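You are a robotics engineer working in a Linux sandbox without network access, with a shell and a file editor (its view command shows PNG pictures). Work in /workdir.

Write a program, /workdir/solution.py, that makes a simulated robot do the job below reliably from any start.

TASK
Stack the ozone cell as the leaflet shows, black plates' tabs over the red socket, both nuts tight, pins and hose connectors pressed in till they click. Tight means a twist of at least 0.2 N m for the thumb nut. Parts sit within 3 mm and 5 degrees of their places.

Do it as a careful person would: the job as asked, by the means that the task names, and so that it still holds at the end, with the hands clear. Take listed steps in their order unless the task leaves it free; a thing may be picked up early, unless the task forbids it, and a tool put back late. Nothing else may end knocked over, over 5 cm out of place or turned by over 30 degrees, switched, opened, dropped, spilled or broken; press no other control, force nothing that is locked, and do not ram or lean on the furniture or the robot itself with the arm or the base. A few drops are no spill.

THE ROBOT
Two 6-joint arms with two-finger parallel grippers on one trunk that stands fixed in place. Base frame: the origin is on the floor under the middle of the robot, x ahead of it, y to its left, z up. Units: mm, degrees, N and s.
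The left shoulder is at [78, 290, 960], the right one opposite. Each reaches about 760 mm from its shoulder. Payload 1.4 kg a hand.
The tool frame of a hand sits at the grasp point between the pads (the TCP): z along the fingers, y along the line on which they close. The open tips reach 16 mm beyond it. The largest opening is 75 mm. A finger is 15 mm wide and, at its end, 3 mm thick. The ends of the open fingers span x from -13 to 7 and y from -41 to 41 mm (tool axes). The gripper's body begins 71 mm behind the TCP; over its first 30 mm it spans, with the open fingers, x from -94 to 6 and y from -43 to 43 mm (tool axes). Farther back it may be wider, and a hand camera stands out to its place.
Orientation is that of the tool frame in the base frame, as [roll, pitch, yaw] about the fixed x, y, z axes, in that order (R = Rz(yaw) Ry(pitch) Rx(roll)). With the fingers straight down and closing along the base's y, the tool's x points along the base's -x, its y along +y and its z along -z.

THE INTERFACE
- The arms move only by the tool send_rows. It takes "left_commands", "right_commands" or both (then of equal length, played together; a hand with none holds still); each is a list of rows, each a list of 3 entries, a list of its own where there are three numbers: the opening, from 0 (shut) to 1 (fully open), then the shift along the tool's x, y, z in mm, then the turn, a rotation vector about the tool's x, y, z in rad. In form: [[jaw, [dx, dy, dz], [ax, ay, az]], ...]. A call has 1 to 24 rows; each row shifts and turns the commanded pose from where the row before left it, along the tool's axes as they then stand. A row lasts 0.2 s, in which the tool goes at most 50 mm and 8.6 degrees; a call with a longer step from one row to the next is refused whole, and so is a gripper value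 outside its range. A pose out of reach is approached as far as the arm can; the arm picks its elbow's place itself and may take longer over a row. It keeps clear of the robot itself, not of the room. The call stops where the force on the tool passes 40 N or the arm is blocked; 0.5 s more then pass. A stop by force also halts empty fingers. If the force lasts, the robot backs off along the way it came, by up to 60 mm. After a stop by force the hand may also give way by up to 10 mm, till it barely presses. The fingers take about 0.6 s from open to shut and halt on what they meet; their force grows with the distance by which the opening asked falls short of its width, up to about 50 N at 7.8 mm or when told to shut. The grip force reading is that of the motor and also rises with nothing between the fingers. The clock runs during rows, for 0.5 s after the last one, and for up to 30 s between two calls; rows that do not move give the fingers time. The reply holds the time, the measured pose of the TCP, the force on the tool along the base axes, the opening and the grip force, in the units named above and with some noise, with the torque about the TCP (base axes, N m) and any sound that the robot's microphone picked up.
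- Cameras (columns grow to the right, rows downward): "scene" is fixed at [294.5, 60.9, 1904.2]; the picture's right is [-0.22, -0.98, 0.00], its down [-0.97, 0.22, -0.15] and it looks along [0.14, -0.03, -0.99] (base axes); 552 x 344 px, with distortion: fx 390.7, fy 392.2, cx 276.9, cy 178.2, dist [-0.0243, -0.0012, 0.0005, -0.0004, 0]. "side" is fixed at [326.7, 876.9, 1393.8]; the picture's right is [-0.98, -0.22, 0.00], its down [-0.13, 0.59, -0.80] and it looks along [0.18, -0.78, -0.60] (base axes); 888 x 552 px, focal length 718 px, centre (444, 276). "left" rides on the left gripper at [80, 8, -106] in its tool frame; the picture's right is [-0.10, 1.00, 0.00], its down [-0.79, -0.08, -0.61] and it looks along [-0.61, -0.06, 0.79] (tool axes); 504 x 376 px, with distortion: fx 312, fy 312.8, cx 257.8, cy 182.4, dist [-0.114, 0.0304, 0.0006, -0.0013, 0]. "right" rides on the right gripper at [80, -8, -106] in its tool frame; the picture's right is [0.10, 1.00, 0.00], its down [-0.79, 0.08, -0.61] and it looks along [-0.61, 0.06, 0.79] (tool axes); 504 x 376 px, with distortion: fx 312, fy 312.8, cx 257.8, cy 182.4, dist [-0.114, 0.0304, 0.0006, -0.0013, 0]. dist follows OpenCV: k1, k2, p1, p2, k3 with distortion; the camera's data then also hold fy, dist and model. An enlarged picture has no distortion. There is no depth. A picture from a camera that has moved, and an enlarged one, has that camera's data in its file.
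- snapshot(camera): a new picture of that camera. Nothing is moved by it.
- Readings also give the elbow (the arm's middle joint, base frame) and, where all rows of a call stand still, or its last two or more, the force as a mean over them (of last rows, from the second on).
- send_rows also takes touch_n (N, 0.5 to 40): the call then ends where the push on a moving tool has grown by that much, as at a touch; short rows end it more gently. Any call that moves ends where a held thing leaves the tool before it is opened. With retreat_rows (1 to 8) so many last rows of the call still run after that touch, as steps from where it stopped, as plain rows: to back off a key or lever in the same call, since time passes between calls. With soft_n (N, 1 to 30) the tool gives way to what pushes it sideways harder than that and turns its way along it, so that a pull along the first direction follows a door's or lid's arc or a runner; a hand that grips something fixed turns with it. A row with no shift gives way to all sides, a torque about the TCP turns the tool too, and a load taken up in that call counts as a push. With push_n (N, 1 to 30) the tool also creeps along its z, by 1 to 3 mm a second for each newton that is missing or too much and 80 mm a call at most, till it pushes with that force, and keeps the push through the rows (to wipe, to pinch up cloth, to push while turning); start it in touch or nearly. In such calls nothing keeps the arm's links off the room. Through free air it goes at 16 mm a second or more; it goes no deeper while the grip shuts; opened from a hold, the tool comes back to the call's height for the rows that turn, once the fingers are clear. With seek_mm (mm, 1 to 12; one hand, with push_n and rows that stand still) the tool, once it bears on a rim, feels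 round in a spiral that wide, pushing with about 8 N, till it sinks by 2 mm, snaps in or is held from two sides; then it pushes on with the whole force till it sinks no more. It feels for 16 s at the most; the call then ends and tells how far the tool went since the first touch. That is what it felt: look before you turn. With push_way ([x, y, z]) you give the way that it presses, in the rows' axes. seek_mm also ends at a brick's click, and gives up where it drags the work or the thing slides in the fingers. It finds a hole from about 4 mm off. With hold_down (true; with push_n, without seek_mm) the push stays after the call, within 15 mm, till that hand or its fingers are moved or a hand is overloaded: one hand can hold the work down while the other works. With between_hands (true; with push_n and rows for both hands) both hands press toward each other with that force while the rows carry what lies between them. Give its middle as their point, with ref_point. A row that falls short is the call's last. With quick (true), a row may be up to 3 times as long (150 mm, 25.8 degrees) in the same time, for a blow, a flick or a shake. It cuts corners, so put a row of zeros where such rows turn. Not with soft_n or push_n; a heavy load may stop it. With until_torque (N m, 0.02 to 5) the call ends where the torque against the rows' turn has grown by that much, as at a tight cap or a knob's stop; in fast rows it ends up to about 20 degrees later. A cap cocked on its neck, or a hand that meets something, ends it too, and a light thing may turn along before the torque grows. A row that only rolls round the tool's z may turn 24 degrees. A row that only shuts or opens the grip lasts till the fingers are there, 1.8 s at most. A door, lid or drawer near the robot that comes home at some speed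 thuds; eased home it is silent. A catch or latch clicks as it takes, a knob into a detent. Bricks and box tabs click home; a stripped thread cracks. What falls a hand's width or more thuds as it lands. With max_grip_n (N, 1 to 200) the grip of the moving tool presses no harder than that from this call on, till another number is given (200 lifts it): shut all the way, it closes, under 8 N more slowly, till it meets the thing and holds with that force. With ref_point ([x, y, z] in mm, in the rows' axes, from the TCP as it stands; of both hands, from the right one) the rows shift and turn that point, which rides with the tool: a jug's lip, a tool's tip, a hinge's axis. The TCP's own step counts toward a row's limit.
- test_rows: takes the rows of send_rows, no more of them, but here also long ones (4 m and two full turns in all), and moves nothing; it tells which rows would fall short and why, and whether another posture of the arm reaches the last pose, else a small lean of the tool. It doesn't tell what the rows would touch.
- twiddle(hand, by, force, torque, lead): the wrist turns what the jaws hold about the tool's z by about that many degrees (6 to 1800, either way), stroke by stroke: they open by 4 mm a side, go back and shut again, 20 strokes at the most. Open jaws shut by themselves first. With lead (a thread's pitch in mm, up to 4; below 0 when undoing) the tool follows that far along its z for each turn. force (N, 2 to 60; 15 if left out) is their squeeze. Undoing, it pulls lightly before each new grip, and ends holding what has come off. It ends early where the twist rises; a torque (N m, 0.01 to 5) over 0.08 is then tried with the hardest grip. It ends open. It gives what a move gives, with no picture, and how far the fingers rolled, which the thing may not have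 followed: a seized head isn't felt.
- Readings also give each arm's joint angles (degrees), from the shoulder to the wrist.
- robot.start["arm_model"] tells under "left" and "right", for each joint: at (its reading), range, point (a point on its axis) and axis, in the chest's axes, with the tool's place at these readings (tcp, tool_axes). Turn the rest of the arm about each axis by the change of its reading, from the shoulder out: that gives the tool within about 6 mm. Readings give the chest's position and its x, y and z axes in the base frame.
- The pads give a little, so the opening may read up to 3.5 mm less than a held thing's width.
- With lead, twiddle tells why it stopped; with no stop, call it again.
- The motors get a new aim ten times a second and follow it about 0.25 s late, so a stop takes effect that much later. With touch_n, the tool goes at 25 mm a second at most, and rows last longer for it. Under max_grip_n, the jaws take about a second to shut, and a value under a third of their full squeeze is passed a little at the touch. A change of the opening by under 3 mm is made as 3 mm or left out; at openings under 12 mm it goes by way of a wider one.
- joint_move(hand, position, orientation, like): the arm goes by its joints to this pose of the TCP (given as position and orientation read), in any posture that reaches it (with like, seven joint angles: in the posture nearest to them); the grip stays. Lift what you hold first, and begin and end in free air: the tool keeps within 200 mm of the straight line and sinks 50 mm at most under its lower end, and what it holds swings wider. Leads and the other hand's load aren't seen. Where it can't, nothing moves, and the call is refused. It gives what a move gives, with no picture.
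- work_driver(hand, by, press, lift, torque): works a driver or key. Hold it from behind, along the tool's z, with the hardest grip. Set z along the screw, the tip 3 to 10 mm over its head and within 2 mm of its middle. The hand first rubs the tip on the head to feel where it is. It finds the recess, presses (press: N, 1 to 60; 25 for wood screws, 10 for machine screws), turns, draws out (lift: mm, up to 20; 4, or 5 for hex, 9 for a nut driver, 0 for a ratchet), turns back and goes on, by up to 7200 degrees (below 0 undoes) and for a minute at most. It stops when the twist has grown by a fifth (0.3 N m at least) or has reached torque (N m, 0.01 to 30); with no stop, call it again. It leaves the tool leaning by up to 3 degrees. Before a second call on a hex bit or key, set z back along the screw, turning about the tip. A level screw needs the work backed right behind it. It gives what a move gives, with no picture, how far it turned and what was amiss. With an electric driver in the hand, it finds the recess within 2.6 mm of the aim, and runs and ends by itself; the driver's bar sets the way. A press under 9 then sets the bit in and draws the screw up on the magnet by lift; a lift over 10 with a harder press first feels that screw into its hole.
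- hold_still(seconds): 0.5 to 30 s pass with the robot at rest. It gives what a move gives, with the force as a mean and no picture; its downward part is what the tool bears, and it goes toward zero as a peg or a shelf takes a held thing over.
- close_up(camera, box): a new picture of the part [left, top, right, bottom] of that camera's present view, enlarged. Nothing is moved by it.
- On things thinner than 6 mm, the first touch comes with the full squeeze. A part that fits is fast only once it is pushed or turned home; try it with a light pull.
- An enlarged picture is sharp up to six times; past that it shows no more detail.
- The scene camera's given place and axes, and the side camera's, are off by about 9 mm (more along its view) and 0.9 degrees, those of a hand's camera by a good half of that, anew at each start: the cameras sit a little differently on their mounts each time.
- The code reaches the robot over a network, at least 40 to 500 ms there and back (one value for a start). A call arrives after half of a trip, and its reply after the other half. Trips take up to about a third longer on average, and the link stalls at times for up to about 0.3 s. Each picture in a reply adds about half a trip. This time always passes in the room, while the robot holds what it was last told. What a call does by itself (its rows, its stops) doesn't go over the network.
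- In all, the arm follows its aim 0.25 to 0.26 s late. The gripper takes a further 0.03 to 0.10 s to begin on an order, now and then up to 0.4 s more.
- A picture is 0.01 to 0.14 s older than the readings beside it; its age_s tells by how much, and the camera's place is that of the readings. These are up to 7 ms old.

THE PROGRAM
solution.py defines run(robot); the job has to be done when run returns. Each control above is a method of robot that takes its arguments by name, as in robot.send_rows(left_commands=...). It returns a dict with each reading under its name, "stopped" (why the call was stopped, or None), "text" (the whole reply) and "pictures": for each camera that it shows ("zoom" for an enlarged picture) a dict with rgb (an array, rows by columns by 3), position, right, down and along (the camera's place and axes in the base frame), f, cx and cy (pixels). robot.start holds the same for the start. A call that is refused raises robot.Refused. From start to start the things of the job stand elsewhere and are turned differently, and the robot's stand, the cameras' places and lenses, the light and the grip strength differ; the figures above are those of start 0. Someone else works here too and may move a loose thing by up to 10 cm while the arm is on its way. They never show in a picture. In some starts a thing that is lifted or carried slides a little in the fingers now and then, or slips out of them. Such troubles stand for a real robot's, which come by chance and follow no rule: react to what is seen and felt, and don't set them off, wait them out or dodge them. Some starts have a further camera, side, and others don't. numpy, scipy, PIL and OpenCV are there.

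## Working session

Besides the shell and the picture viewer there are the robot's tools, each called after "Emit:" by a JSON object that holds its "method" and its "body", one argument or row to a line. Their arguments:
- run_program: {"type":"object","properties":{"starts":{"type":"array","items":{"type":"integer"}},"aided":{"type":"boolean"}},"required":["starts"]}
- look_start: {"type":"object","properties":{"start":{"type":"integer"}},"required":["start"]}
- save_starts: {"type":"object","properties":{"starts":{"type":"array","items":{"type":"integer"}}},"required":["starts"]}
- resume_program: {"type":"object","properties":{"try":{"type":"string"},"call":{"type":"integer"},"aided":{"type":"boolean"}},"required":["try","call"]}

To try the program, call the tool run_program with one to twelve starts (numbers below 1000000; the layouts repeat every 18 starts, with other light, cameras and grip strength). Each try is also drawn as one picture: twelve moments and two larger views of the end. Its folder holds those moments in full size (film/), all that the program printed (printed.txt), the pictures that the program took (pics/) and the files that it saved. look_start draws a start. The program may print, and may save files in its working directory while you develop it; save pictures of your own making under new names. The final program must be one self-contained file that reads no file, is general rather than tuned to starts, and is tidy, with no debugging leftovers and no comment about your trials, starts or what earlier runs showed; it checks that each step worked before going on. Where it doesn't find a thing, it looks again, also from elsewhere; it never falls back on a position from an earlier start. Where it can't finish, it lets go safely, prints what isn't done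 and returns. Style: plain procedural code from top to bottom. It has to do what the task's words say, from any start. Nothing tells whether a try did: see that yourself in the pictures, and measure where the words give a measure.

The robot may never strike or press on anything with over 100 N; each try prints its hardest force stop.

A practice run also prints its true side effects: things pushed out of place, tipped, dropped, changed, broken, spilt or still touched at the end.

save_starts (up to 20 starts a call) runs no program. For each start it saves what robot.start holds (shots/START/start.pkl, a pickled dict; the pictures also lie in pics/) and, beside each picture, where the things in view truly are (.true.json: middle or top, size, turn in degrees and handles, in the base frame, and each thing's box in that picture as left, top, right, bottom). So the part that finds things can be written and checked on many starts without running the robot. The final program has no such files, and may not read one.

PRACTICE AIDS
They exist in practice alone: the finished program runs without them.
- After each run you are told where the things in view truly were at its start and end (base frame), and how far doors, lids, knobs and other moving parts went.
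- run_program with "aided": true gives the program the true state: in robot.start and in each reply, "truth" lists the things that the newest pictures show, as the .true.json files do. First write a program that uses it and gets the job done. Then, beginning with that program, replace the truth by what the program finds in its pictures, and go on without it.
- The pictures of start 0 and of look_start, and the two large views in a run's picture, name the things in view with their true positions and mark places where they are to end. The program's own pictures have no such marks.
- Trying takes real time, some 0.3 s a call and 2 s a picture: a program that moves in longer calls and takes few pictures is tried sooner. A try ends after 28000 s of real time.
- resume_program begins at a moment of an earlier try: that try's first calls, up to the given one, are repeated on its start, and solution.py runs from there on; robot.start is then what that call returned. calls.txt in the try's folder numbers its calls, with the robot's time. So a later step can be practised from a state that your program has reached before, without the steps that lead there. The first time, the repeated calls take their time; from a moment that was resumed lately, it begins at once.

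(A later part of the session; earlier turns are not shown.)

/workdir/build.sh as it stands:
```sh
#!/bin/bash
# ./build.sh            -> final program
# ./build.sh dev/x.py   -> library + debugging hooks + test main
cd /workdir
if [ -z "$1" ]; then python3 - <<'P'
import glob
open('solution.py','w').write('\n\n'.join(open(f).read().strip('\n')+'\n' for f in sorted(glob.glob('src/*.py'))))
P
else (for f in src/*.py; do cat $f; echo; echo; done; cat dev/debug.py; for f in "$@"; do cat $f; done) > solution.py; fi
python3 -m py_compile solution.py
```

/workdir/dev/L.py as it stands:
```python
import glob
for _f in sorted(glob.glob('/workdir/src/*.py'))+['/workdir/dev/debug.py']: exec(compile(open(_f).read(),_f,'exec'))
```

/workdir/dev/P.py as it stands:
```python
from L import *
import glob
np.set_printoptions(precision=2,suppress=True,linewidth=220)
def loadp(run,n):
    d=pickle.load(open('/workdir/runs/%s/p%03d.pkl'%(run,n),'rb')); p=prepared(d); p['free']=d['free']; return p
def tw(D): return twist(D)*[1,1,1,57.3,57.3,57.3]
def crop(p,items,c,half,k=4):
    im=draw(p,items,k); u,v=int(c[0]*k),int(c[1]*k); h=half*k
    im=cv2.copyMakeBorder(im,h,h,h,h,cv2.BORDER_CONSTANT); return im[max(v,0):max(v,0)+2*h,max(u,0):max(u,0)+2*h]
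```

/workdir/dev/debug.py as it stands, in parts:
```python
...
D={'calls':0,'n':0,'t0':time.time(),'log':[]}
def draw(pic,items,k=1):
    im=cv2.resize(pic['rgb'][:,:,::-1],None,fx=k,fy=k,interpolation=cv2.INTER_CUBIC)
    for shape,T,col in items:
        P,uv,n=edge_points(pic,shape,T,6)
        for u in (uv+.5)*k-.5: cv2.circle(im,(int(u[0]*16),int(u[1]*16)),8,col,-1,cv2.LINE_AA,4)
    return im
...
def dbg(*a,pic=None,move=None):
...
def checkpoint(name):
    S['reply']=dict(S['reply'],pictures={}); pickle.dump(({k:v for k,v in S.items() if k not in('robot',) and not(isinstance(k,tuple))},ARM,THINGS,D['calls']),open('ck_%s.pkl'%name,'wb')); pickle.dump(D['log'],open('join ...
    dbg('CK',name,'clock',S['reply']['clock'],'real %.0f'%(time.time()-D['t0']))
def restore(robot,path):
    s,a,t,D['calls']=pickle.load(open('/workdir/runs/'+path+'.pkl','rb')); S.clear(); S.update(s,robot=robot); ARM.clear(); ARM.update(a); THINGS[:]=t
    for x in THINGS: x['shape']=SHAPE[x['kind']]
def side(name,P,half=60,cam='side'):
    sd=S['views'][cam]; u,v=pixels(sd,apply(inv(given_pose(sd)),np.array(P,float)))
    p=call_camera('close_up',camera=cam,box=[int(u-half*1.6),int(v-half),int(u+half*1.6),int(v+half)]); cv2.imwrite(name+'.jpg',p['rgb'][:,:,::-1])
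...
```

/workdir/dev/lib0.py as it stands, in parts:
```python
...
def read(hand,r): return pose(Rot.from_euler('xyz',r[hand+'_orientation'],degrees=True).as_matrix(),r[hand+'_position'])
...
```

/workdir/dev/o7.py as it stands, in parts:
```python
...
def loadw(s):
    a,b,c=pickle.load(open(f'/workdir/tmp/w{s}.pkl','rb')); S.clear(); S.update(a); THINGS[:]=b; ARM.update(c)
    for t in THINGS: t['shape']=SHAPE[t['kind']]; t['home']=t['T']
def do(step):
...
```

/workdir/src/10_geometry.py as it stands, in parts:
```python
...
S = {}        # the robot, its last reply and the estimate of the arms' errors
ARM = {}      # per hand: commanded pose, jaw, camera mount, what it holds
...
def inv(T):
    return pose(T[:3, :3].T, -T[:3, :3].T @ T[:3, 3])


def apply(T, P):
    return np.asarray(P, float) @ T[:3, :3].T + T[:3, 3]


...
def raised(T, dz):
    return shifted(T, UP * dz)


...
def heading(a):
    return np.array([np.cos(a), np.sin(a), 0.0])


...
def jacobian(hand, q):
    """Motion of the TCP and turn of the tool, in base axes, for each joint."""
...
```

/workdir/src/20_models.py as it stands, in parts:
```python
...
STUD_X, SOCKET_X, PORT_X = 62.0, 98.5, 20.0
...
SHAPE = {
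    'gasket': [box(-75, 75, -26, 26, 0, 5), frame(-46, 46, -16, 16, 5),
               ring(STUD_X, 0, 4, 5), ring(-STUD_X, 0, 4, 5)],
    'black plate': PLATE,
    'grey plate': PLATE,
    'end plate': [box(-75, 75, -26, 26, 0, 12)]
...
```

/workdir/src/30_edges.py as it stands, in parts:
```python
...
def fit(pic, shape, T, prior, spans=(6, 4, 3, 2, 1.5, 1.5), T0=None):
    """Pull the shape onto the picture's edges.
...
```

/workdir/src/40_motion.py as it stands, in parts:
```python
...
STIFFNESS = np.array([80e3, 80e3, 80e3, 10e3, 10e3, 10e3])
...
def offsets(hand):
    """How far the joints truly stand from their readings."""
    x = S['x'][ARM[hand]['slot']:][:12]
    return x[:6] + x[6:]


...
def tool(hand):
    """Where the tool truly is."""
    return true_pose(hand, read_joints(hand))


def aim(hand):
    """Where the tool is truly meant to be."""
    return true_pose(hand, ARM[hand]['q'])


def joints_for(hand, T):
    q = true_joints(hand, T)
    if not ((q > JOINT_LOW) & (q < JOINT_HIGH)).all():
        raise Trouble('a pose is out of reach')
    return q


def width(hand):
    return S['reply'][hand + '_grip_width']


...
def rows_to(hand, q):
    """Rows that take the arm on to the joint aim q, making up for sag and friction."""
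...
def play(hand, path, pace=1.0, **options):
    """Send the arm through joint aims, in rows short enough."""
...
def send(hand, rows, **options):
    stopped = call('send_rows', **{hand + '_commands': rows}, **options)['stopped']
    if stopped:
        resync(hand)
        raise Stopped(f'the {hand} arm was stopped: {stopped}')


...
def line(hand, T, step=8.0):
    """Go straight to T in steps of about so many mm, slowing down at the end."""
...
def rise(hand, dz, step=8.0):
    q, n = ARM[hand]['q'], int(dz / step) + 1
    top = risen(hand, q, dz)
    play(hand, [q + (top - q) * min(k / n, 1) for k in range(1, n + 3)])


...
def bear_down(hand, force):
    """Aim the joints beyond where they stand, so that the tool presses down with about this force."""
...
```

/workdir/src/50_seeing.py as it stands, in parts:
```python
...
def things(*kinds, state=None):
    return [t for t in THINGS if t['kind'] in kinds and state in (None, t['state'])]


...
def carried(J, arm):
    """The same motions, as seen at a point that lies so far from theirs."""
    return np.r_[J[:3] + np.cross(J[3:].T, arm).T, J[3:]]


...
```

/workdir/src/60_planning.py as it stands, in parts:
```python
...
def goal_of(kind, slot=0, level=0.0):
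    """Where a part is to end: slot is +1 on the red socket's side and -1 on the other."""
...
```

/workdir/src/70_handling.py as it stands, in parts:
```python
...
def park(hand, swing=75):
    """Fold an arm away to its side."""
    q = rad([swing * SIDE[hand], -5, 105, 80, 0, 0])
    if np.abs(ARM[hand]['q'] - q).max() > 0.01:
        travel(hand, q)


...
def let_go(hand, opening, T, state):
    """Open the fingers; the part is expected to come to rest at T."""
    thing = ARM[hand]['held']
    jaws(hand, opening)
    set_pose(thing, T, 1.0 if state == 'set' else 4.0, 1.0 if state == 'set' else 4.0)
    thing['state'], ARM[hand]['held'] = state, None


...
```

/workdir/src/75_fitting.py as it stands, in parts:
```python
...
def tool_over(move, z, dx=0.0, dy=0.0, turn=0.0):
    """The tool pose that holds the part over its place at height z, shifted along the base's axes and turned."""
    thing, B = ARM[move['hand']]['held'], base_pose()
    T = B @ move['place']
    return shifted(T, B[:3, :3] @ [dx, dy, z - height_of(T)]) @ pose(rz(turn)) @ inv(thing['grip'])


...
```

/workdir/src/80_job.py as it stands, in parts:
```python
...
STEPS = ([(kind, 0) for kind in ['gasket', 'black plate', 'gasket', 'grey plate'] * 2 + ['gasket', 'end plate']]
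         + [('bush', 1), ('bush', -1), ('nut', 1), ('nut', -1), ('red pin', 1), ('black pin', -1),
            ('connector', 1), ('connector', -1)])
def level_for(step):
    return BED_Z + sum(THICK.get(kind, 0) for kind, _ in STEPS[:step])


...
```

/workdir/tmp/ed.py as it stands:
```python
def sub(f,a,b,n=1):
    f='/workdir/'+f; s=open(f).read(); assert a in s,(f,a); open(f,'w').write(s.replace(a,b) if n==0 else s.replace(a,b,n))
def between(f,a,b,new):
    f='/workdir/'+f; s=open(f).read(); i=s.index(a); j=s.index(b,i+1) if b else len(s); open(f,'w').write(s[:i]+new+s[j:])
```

View /workdir/runs/032_start6/film.png

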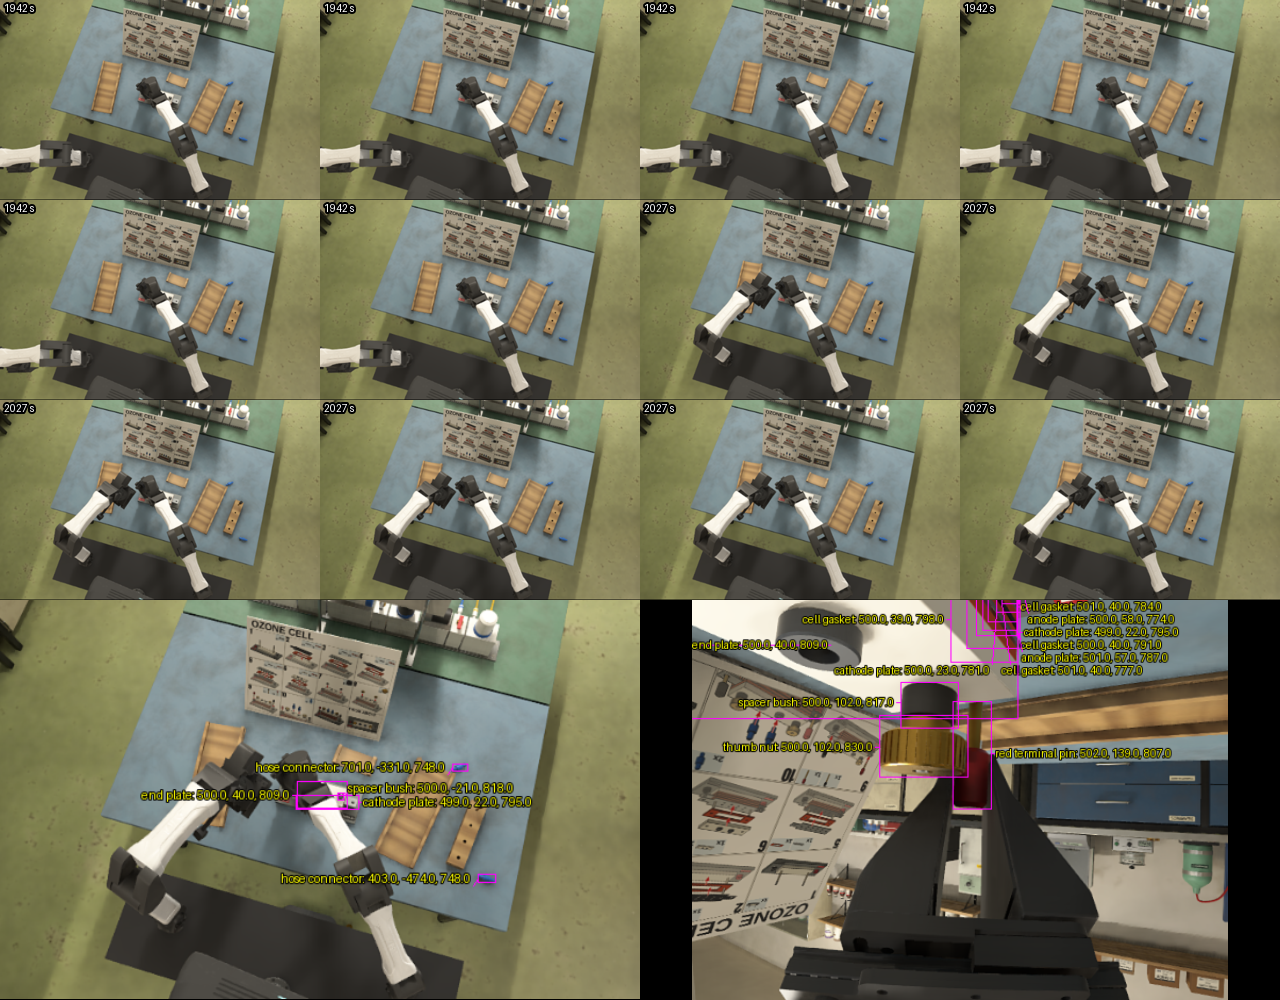

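```bash
cd /workdir
python3 - <<'E'
import sys; sys.path.insert(0,'tmp')
from ed import *
between('src/40_motion.py','def bear_down',None,'''def bear_down(hand, force, point):
    """Aim the joints beyond where they stand, so that this point of the tool presses down with about this force."""
    arm = ARM[hand]
    lever = aim(hand)[:3, :3] @ point
    before, after = arm['push'], -force * carried(jacobian(hand, arm['q'] + offsets(hand)), lever)[2] / STIFFNESS
    rows = []
    for share in (0.4, 0.8, 1, 1, 1):
        arm['push'] = before + share * (after - before)
        rows += rows_to(hand, arm['q'])
    send(hand, rows)
''')
E
cat > dev/n8.py <<'E'
def truth(names=('red terminal pin',),cam='right'):
    r=S['robot'].snapshot(camera=cam); D['calls']+=1
    return [(t['centre'],t['tilt']) for t in r.get('truth',[]) if t['name'] in names] if isinstance(r.get('truth'),list) else str(r.get('truth'))[:300]
B=lambda:things('base')[0]['T']
@guarded
def run(robot):
    restore(robot,'029_start6/ck_socket'); D.update(limit=150); S['reply']=robot.start; hand=S['hand']; move=S['move']; thing=S['nut']; thing['hand']=hand
    n=min(things('nut'),key=lambda t:(inv(B())@t['T'])[0,3]); n['state']='lost'
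    at=lambda:(inv(B())@tool(hand)@thing['grip'])[:3,3]-[SOCKET_X,0,0]
    F=lambda:np.array(S['reply'][hand+'_force'])@B()[:3,:3]
    rim=at()[2]; dbg('rim',at(),truth())
    line(hand,tool_over(move,rim+5),3); dbg('up',at(),F(),truth())
    P=[]
    for d in ((1,0),(-1,0),(0,1),(0,-1)):
        line(hand,tool_over(move,rim+5,*(8*np.array(d))),3); P.append(at()); dbg('probe',d,at(),F(),truth())
    c=np.array([(P[0][0]+P[1][0])/2,(P[2][1]+P[3][1])/2]); dbg('centre',c)
    line(hand,tool_over(move,rim+3,*c),3); dbg('mid',at(),F())
    line(hand,tool_over(move,rim-1,*c),3); dbg('down',at(),F(),truth())
    tip=thing['grip'][:3,3]
    bear_down(hand,3,tip); dbg('bear',at(),F())
    for k in range(28):
        if at()[2]<rim-2.5: break
        a=(k+np.arange(1,4)/3)*np.pi/2; r=2+k*0.4
        play(hand,[joints_for(hand,tool_over(move,rim-1,*(c+r*heading(b)[:2]))) for b in a]); dbg('spiral',k,r,at(),F())
    dbg('end',truth())
    checkpoint('spiral')
    inside=at()[2]<rim-2.5
    if not inside:
        line(hand,tool_over(move,rim+3,*c),3); line(hand,tool_over(move,rim-1,*c),3)
    for f in range(3,40,3):
        now=at(); play(hand,[joints_for(hand,tool_over(move,now[2],*now[:2]))])
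        bear_down(hand,f,tip); dbg('push',f,at(),F(),width(hand))
        if 'click' in S['reply']['text']: break
    dbg('pressed',truth())
    bear_down(hand,0,tip); dbg('free',at(),F())
    let_go(hand,30,tool(hand)@thing['grip'],'set'); rise(hand,60); park(hand)
    side('s2',apply(B(),[SOCKET_X,0,50]),30)
    checkpoint('14')
E
./build.sh dev/n8.py
```

```text
(no output)
```

Emit:
{"method": "resume_program", "body": {
  "try": "029_start6",
  "call": 724,
  "aided": true
}}

```text
start 6: the program ran to its end; ended at 2024 s after 53 calls; force stops 0; side effects: cell nut on the floor; cell pin red is still touched; cell nut is still touched; picture: runs/033_start6/film.png
truly, at the start (base frame, mm): cell gasket middle [362.0, 343.0, 759.0], turned -84.0 degrees; anode plate middle [525.0, 378.0, 758.0], turned -84.0 degrees; cell gasket middle [444.0, 352.0, 759.0], turned -84.0 degrees; cathode plate middle [608.0, 387.0, 758.0], turned -84.0 degrees; cell gasket middle [412.0, -215.0, 759.0], turned -101.0 degrees; anode plate middle [660.0, -245.0, 758.0], turned -101.0 degrees; cell gasket middle [494.0, -231.0, 759.0], turned -101.0 degrees; cathode plate middle [578.0, -229.0, 758.0], turned -101.0 degrees; cell gasket middle [632.0, -29.0, 759.0], turned -95.0 degrees; end plate middle [623.0, 142.0, 749.0], turned -84.0 degrees; spacer bush middle [365.0, 169.0, 745.0], turned 177.0 degrees; spacer bush middle [442.0, -108.0, 745.0], turned 106.0 degrees; thumb nut middle [379.0, -49.0, 748.0], turned 164.0 degrees; hose connector middle [701.0, -331.0, 748.0], turned -51.0 degrees; red terminal pin middle [533.0, -397.0, 787.0], turned 172.0 degrees; thumb nut middle [372.0, 4.0, 748.0], turned 96.0 degrees
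truly, at the end (base frame, mm): cell gasket middle [501.0, 40.0, 784.0], turned 90.0 degrees; anode plate middle [499.0, 58.0, 774.0], turned -90.0 degrees; cell gasket middle [501.0, 40.0, 770.0], turned 90.0 degrees; cathode plate middle [499.0, 22.0, 795.0], turned 90.0 degrees; cell gasket middle [500.0, 40.0, 791.0], turned -91.0 degrees; anode plate middle [500.0, 57.0, 787.0], turned -90.0 degrees; cell gasket middle [501.0, 40.0, 777.0], turned -90.0 degrees; cathode plate middle [500.0, 23.0, 781.0], turned 90.0 degrees; cell gasket middle [500.0, 39.0, 798.0], turned -90.0 degrees; end plate middle [500.0, 40.0, 809.0], turned -90.0 degrees; spacer bush middle [499.0, 102.0, 817.0], turned -137.0 degrees; spacer bush middle [500.0, -21.0, 818.0], turned 91.0 degrees; thumb nut middle [500.0, 102.0, 830.0], turned -172.0 degrees; hose connector middle [701.0, -331.0, 748.0], turned -51.0 degrees; red terminal pin middle [501.0, 137.0, 804.0], turned -164.0 degrees; hose connector middle [403.0, -474.0, 748.0], turned 88.0 degrees
EXC
```

```bash
cd /workdir; cut -c1-220 runs/033_start6/log.txt
```

```text
725 rim [0.2 -0.9 21.9] (((500.0 136.0 806.0) 5))
727 up [-0.4 -0.2 24.8] [-0.5 -0.2 -0.6] (((499.0 135.0 807.0) 4))
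729 probe (1 0) [2.6 0.2 24.7] [-4.2 2. 0.1] (((499.0 138.0 808.0) 4))
731 probe (-1 0) [-3.6 -2.2 27.3] [3.6 -2.2 -0.6] (((498.0 134.0 810.0) 5))
733 probe (0 1) [-0.7 0.3 28.8] [2.2 -3. -0.7] (((498.0 134.0 811.0) 5))
735 probe (0 -1) [-0.5 -3.9 25.4] [-0.9 3.2 -0. ] (((501.0 138.0 809.0) 4))
735 centre [-0.5 -1.8]
736 mid [0.5 -1.1 23.4] [1.6 -3.1 -0.7]
738 down [0.5 -1. 22.3] [-0.4 -1.1 4. ] (((500.0 136.0 806.0) 4))
739 bear [0.2 -0.4 21.1] [-0.5 1.5 5.2]
740 spiral 0 2.00 [-1.4 -2.1 22.6] [3.9 -3. 1.9]
741 spiral 1 2.40 [-1.7 -2.4 21.7] [-0. 0.4 2.8]
742 spiral 2 2.80 [-0.3 -1.3 20.7] [-4. 3.4 4.5]
743 spiral 3 3.20 [0.8 -0.4 21.6] [1.6 -2.2 4. ]
744 spiral 4 3.60 [-0.6 -2.2 22.2] [2.1 -2.7 2.3]
745 spiral 5 4.00 [-1.1 -2.4 21.5] [1.7 -0.1 2. ]
746 spiral 6 4.40 [-1.5 -1.8 20.4] [-3.3 3.6 1.9]
747 spiral 7 4.80 [0.7 -0.3 21.4] [-1.1 -0.3 2.7]
748 spiral 8 5.20 [0.5 -1.4 22.3] [4.3 -3.1 1.2]
749 spiral 9 5.60 [-1.4 -2.5 21.1] [-1.4 3.4 4.3]
750 spiral 10 6.00 [-0.8 -1.6 19.8] [-4.2 5. 5.2]
751 spiral 11 6.40 [1.1 -0.4 21.1] [-0.1 0.6 3.7]
752 spiral 12 6.80 [0.8 -1.4 22.3] [4.4 -3.8 1.6]
753 spiral 13 7.20 [-1.3 -2. 21.4] [-0. 0.1 3.2]
754 spiral 14 7.60 [-1.4 -2.3 20.3] [-2.3 2.9 3.8]
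755 spiral 15 8.00 [1. -0.5 20.6] [-0.6 -0.8 2.6]
756 spiral 16 8.40 [0.6 -2.3 22.5] [3.5 -5.8 1.9]
757 spiral 17 8.80 [-1. -2. 21.8] [2.3 1.1 1.4]
758 spiral 18 9.20 [-1.4 -3. 19.7] [-2.8 3. 3.9]
759 spiral 19 9.60 [1.6 -0.7 20. ] [1.4 -3. 4.3]
760 spiral 20 10.0 [1.4 -1.2 22.5] [4.7 -4.6 0.4]
761 spiral 21 10.4 [-0.8 -2.5 21.4] [1.8 3.1 1.3]
762 spiral 22 10.8 [-0.8 -3.4 19.5] [-2.4 3.2 2.7]
763 spiral 23 11.2 [2.5 -1. 19.8] [2.3 -3.3 3.8]
764 spiral 24 11.6 [1.3 -1.5 22.2] [3.8 -3.8 0.3]
765 spiral 25 12.0 [-1.6 -2.7 22.2] [1.6 1.7 0.9]
766 spiral 26 12.4 [-0.5 -3.9 18.7] [-3.7 4.8 4.8]
767 end (((501.0 137.0 804.0) 2))
767 CK spiral clock 2008.0 real 140
769 push 3 [3. -3.5 20.4] [4. -4.5 2.8] 13.3
771 push 6 [2.6 -2. 18.1] [-0.7 -0.4 4.8] 13.3
773 push 9 [2.8 -1.2 16.9] [1. -0.7 9.2] 13.3
775 push 12 [2.3 0.5 14.9] [1.3 -2.2 13.5] 13.3
777 TEXT stops so far: 1 / stopped in row 5 (right hand): the arm was blocked (hand on something outside); the commanded pose is now the measured one
777 EXC Traceback (most recent call last): File "solution.py", line 2112, in run try: f(robot) ~^^^^^^^ File "solution.py", line 2146, in run bear_down(hand,f,tip); dbg('push',f,at(),F(),width(hand)) ~~~~~~~~~^^^^^^^^^^^
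777 CK exc clock 2024.2 real 169
```

```bash
cd /workdir
cd dev && python3 - <<'E'
from P import *
p=loadp('032_start6',727)
items=[(SHAPE[k],T,(0,255,0) if k=='base' else (0,255,255)) for k,T in p['things'] if k in('base','end plate')]
T=[T for k,T in p['things'] if k=='base'][0]
p['screens']=[(SHAPE[k],U) for k,U in p['things'] if k in ('end plate','nut','bush')]
T2,share,n,H=fit(p,SHAPE['base'],T,[3,3,3,.03,.03,.03],spans=(9,6,4,3,2,1.5,1.5)); print(share,n,tw(inv(T)@T2))
im=draw(p,[(SHAPE['base'],T2,(0,255,0))],2.5)
cv2.imwrite('../tmp/a.jpg',im)
E
```

```text
0.5919540229885057 348 [ 1.04  1.66 -0.12 -0.55 -1.36  0.58]
```

View /workdir/tmp/a.jpg

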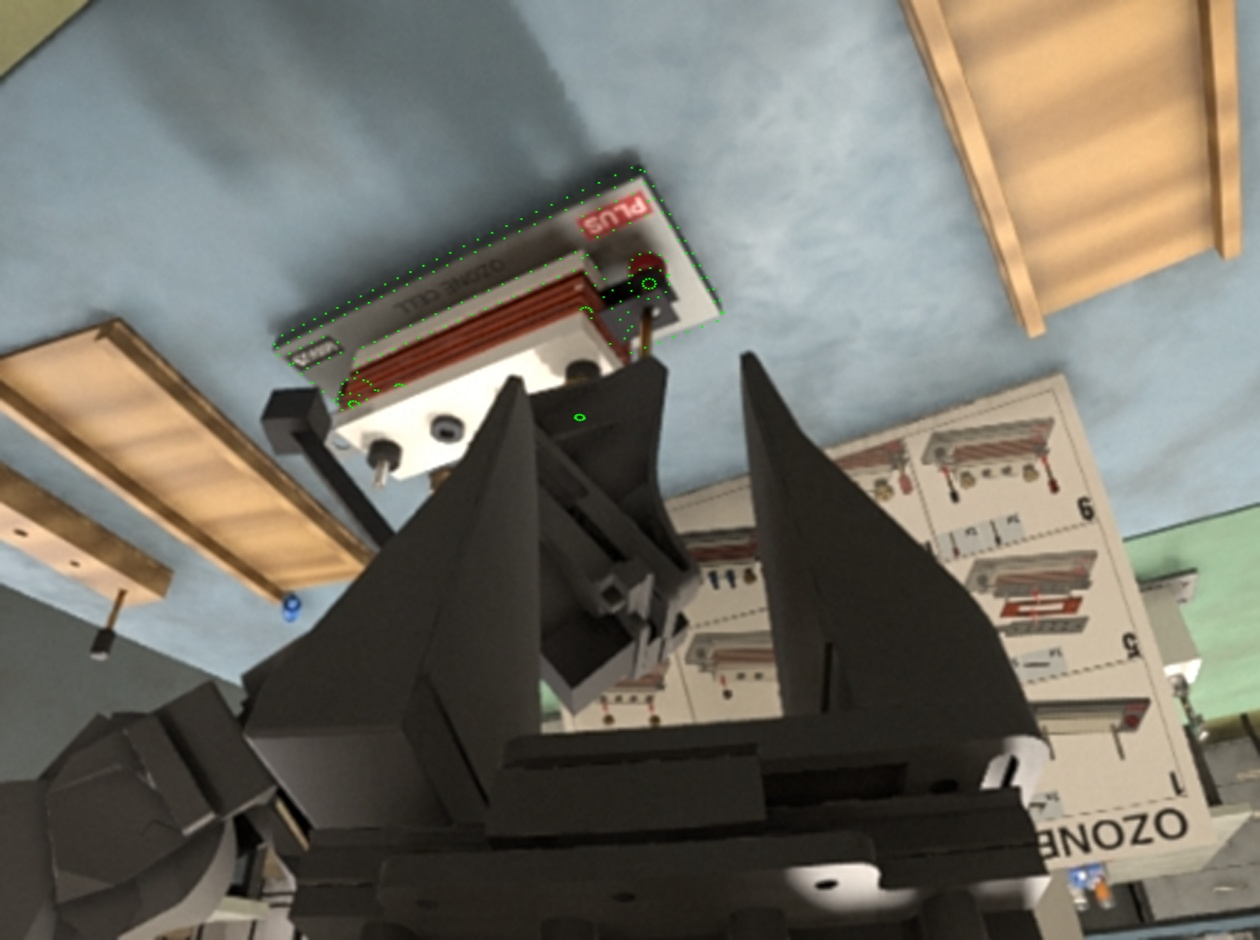

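```bash
cd /workdir && cat dev/o6.py dev/o7.py dev/L.py; ls tmp/w*.pkl
```

```text
exec(open('/workdir/dev/o3.py').read().split("if __name__")[0])
np.set_printoptions(precision=0,suppress=True,linewidth=200)
def park(h,s): pass
def world(s):
    global overhead_tiles
    tiles=load_survey(s); overhead_tiles=lambda:tiles
    for h in SIDE: ARM[h]={'slot':new_slot(np.r_[FIXED_SD,DRIFT_SD,6,6,6]),'held':None}
    survey()
    # bring onto the truth
    tr=[np.array(t['centre']) for t in truth(s) if t['name']=='cell gasket']
    A=np.array([t['T'][:3,3] for t in things('gasket')]); Bp=np.array([min(tr,key=lambda c:norm(c-a)) for a in A])
    M=cv2.estimateAffinePartial2D(A[:,:2].copy(),Bp[:,:2].copy(),method=cv2.LMEDS)[0]; a=np.arctan2(M[1,0],M[0,0])
    for t in THINGS:
        t['T']=pose(rz(a)@t['T'][:3,:3],np.r_[M@np.r_[t['T'][:2,3],1],t['T'][2,3]])
    pickle.dump((dict(S),THINGS,ARM),open(f'tmp/w{s}.pkl','wb'))
if __name__=='__main__':
  for s in SS:
    t0=time.time(); world(s); c=collections.Counter(t['kind'] for t in THINGS)
    er=[]
    for t in truth(s):
        k={'spacer bush':'bush','thumb nut':'nut','hose connector':'connector','red terminal pin':'red pin','end plate':'end plate'}.get(t['name'])
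        if k=='connector': er.append('yaw%d'%t['yaw'])
        if k and things(k): er.append('%s %.0f'%(k[:3],min(norm((middle_of(k,u['T'])-t['centre'])[:2]) for u in things(k))))
    print(s,'%.0fs'%(time.time()-t0),{k:c[k] for k,n in dict(NEEDED,**FURNITURE).items() if c[k]!=n},*er,[(middle_of('connector',u['T']),round(deg(np.arctan2(*u['T'][1::-1,2])))) for u in things('connector')],S['easel'][:,1].max().round())
    m=height_maps()[0]; cv2.imwrite(f'tmp/h{s:02d}.png',((m-730)*3).clip(0,255).astype(np.uint8)[600:100:-1,1100:130:-1])
exec(open('/workdir/dev/o6.py').read().split("if __name__=='__main__':\n  for s in SS:\n    t0")[0])
def loadw(s):
    a,b,c=pickle.load(open(f'/workdir/tmp/w{s}.pkl','rb')); S.clear(); S.update(a); THINGS[:]=b; ARM.update(c)
    for t in THINGS: t['shape']=SHAPE[t['kind']]; t['home']=t['T']
def do(step):
    out=[]; kind,slot=STEPS[step]
    for n in range(5):
        try: t,m=choose(step)
        except Trouble:
            t=things(kind,state='loose')[0]; out.append('%s(%d,%d) FAIL'%(kind[:3],*t['T'][:2,3])); t.update(T=goal_of(kind,slot,level_for(step))['T'],state='set'); return ' '.join(out)
        S['in work']=t
        if n==0 or t is not last: out.append('%s(%d,%d)'%(t['kind'][:3],*t['T'][:2,3]))
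        last=t
        out.append(desc(t,m))
        t['T']=shifted(t['T'],m['shift']) if 'hook' in m else m['spot']['T']
        if m.get('final'): t['state']='set'; return ' '.join(out)
    return ' '.join(out)+' LOOP'
if __name__=='__main__':
  for s in SS:
    loadw(s); t0=time.time(); R=[do(k) for k in range(len(STEPS))]
    print('==',s,'%.0fs'%(time.time()-t0),' | '.join(R))
import glob
for _f in sorted(glob.glob('/workdir/src/*.py'))+['/workdir/dev/debug.py']: exec(compile(open(_f).read(),_f,'exec'))
tmp/w0.pkl
tmp/w1.pkl
tmp/w11.pkl
tmp/w13.pkl
tmp/w15.pkl
tmp/w16.pkl
tmp/w4.pkl
tmp/w5.pkl
tmp/w6.pkl
tmp/w9.pkl
```

```bash
cd /workdir && cat > dev/o8.py <<'E'
exec(open('/workdir/dev/o7.py').read().split("if __name__=='__main__':\n  for s in SS:\n    loadw")[0])
def built(upto):
    for k in range(upto):
        kind,slot=STEPS[k]; t=things(kind,state='loose')[0]; T=goal_of(kind,slot,level_for(k))['T']
        if kind=='nut': T=raised(T,-4)
        t.update(T=T,state='set')
if __name__=='__main__':
  for s in SS:
    loadw(s); built(14); t0=time.time(); R=[do(k) for k in range(14,len(STEPS))]
    print('==',s,'%.0fs'%(time.time()-t0),' | '.join(R))
E
time python3 dev/o8.py 0 1 4 5 6 9 11 13 15 16
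```

```text
== 0 1s red(470,-355) r[w15 70/0>70/0 d0] | bla(514,-329) r[w15 35/0>35/0 d0] | con(429,-285) r[w16 -10/0>80/0 d0] | con(347,-415) FAILTraceback (most recent call last):
  File "/workdir/dev/o8.py", line 9, in <module>
    loadw(s); built(14); t0=time.time(); R=[do(k) for k in range(14,len(STEPS))]
              ~~~~~^^^^
  File "/workdir/dev/o8.py", line 4, in built
    kind,slot=STEPS[k]; t=things(kind,state='loose')[0]; T=goal_of(kind,slot,level_for(k))['T']
                          ~~~~~~~~~~~~~~~~~~~~~~~~~~^^^
IndexError: list index out of range

real	0m1.121s
user	0m1.217s
sys	0m0.094s
```

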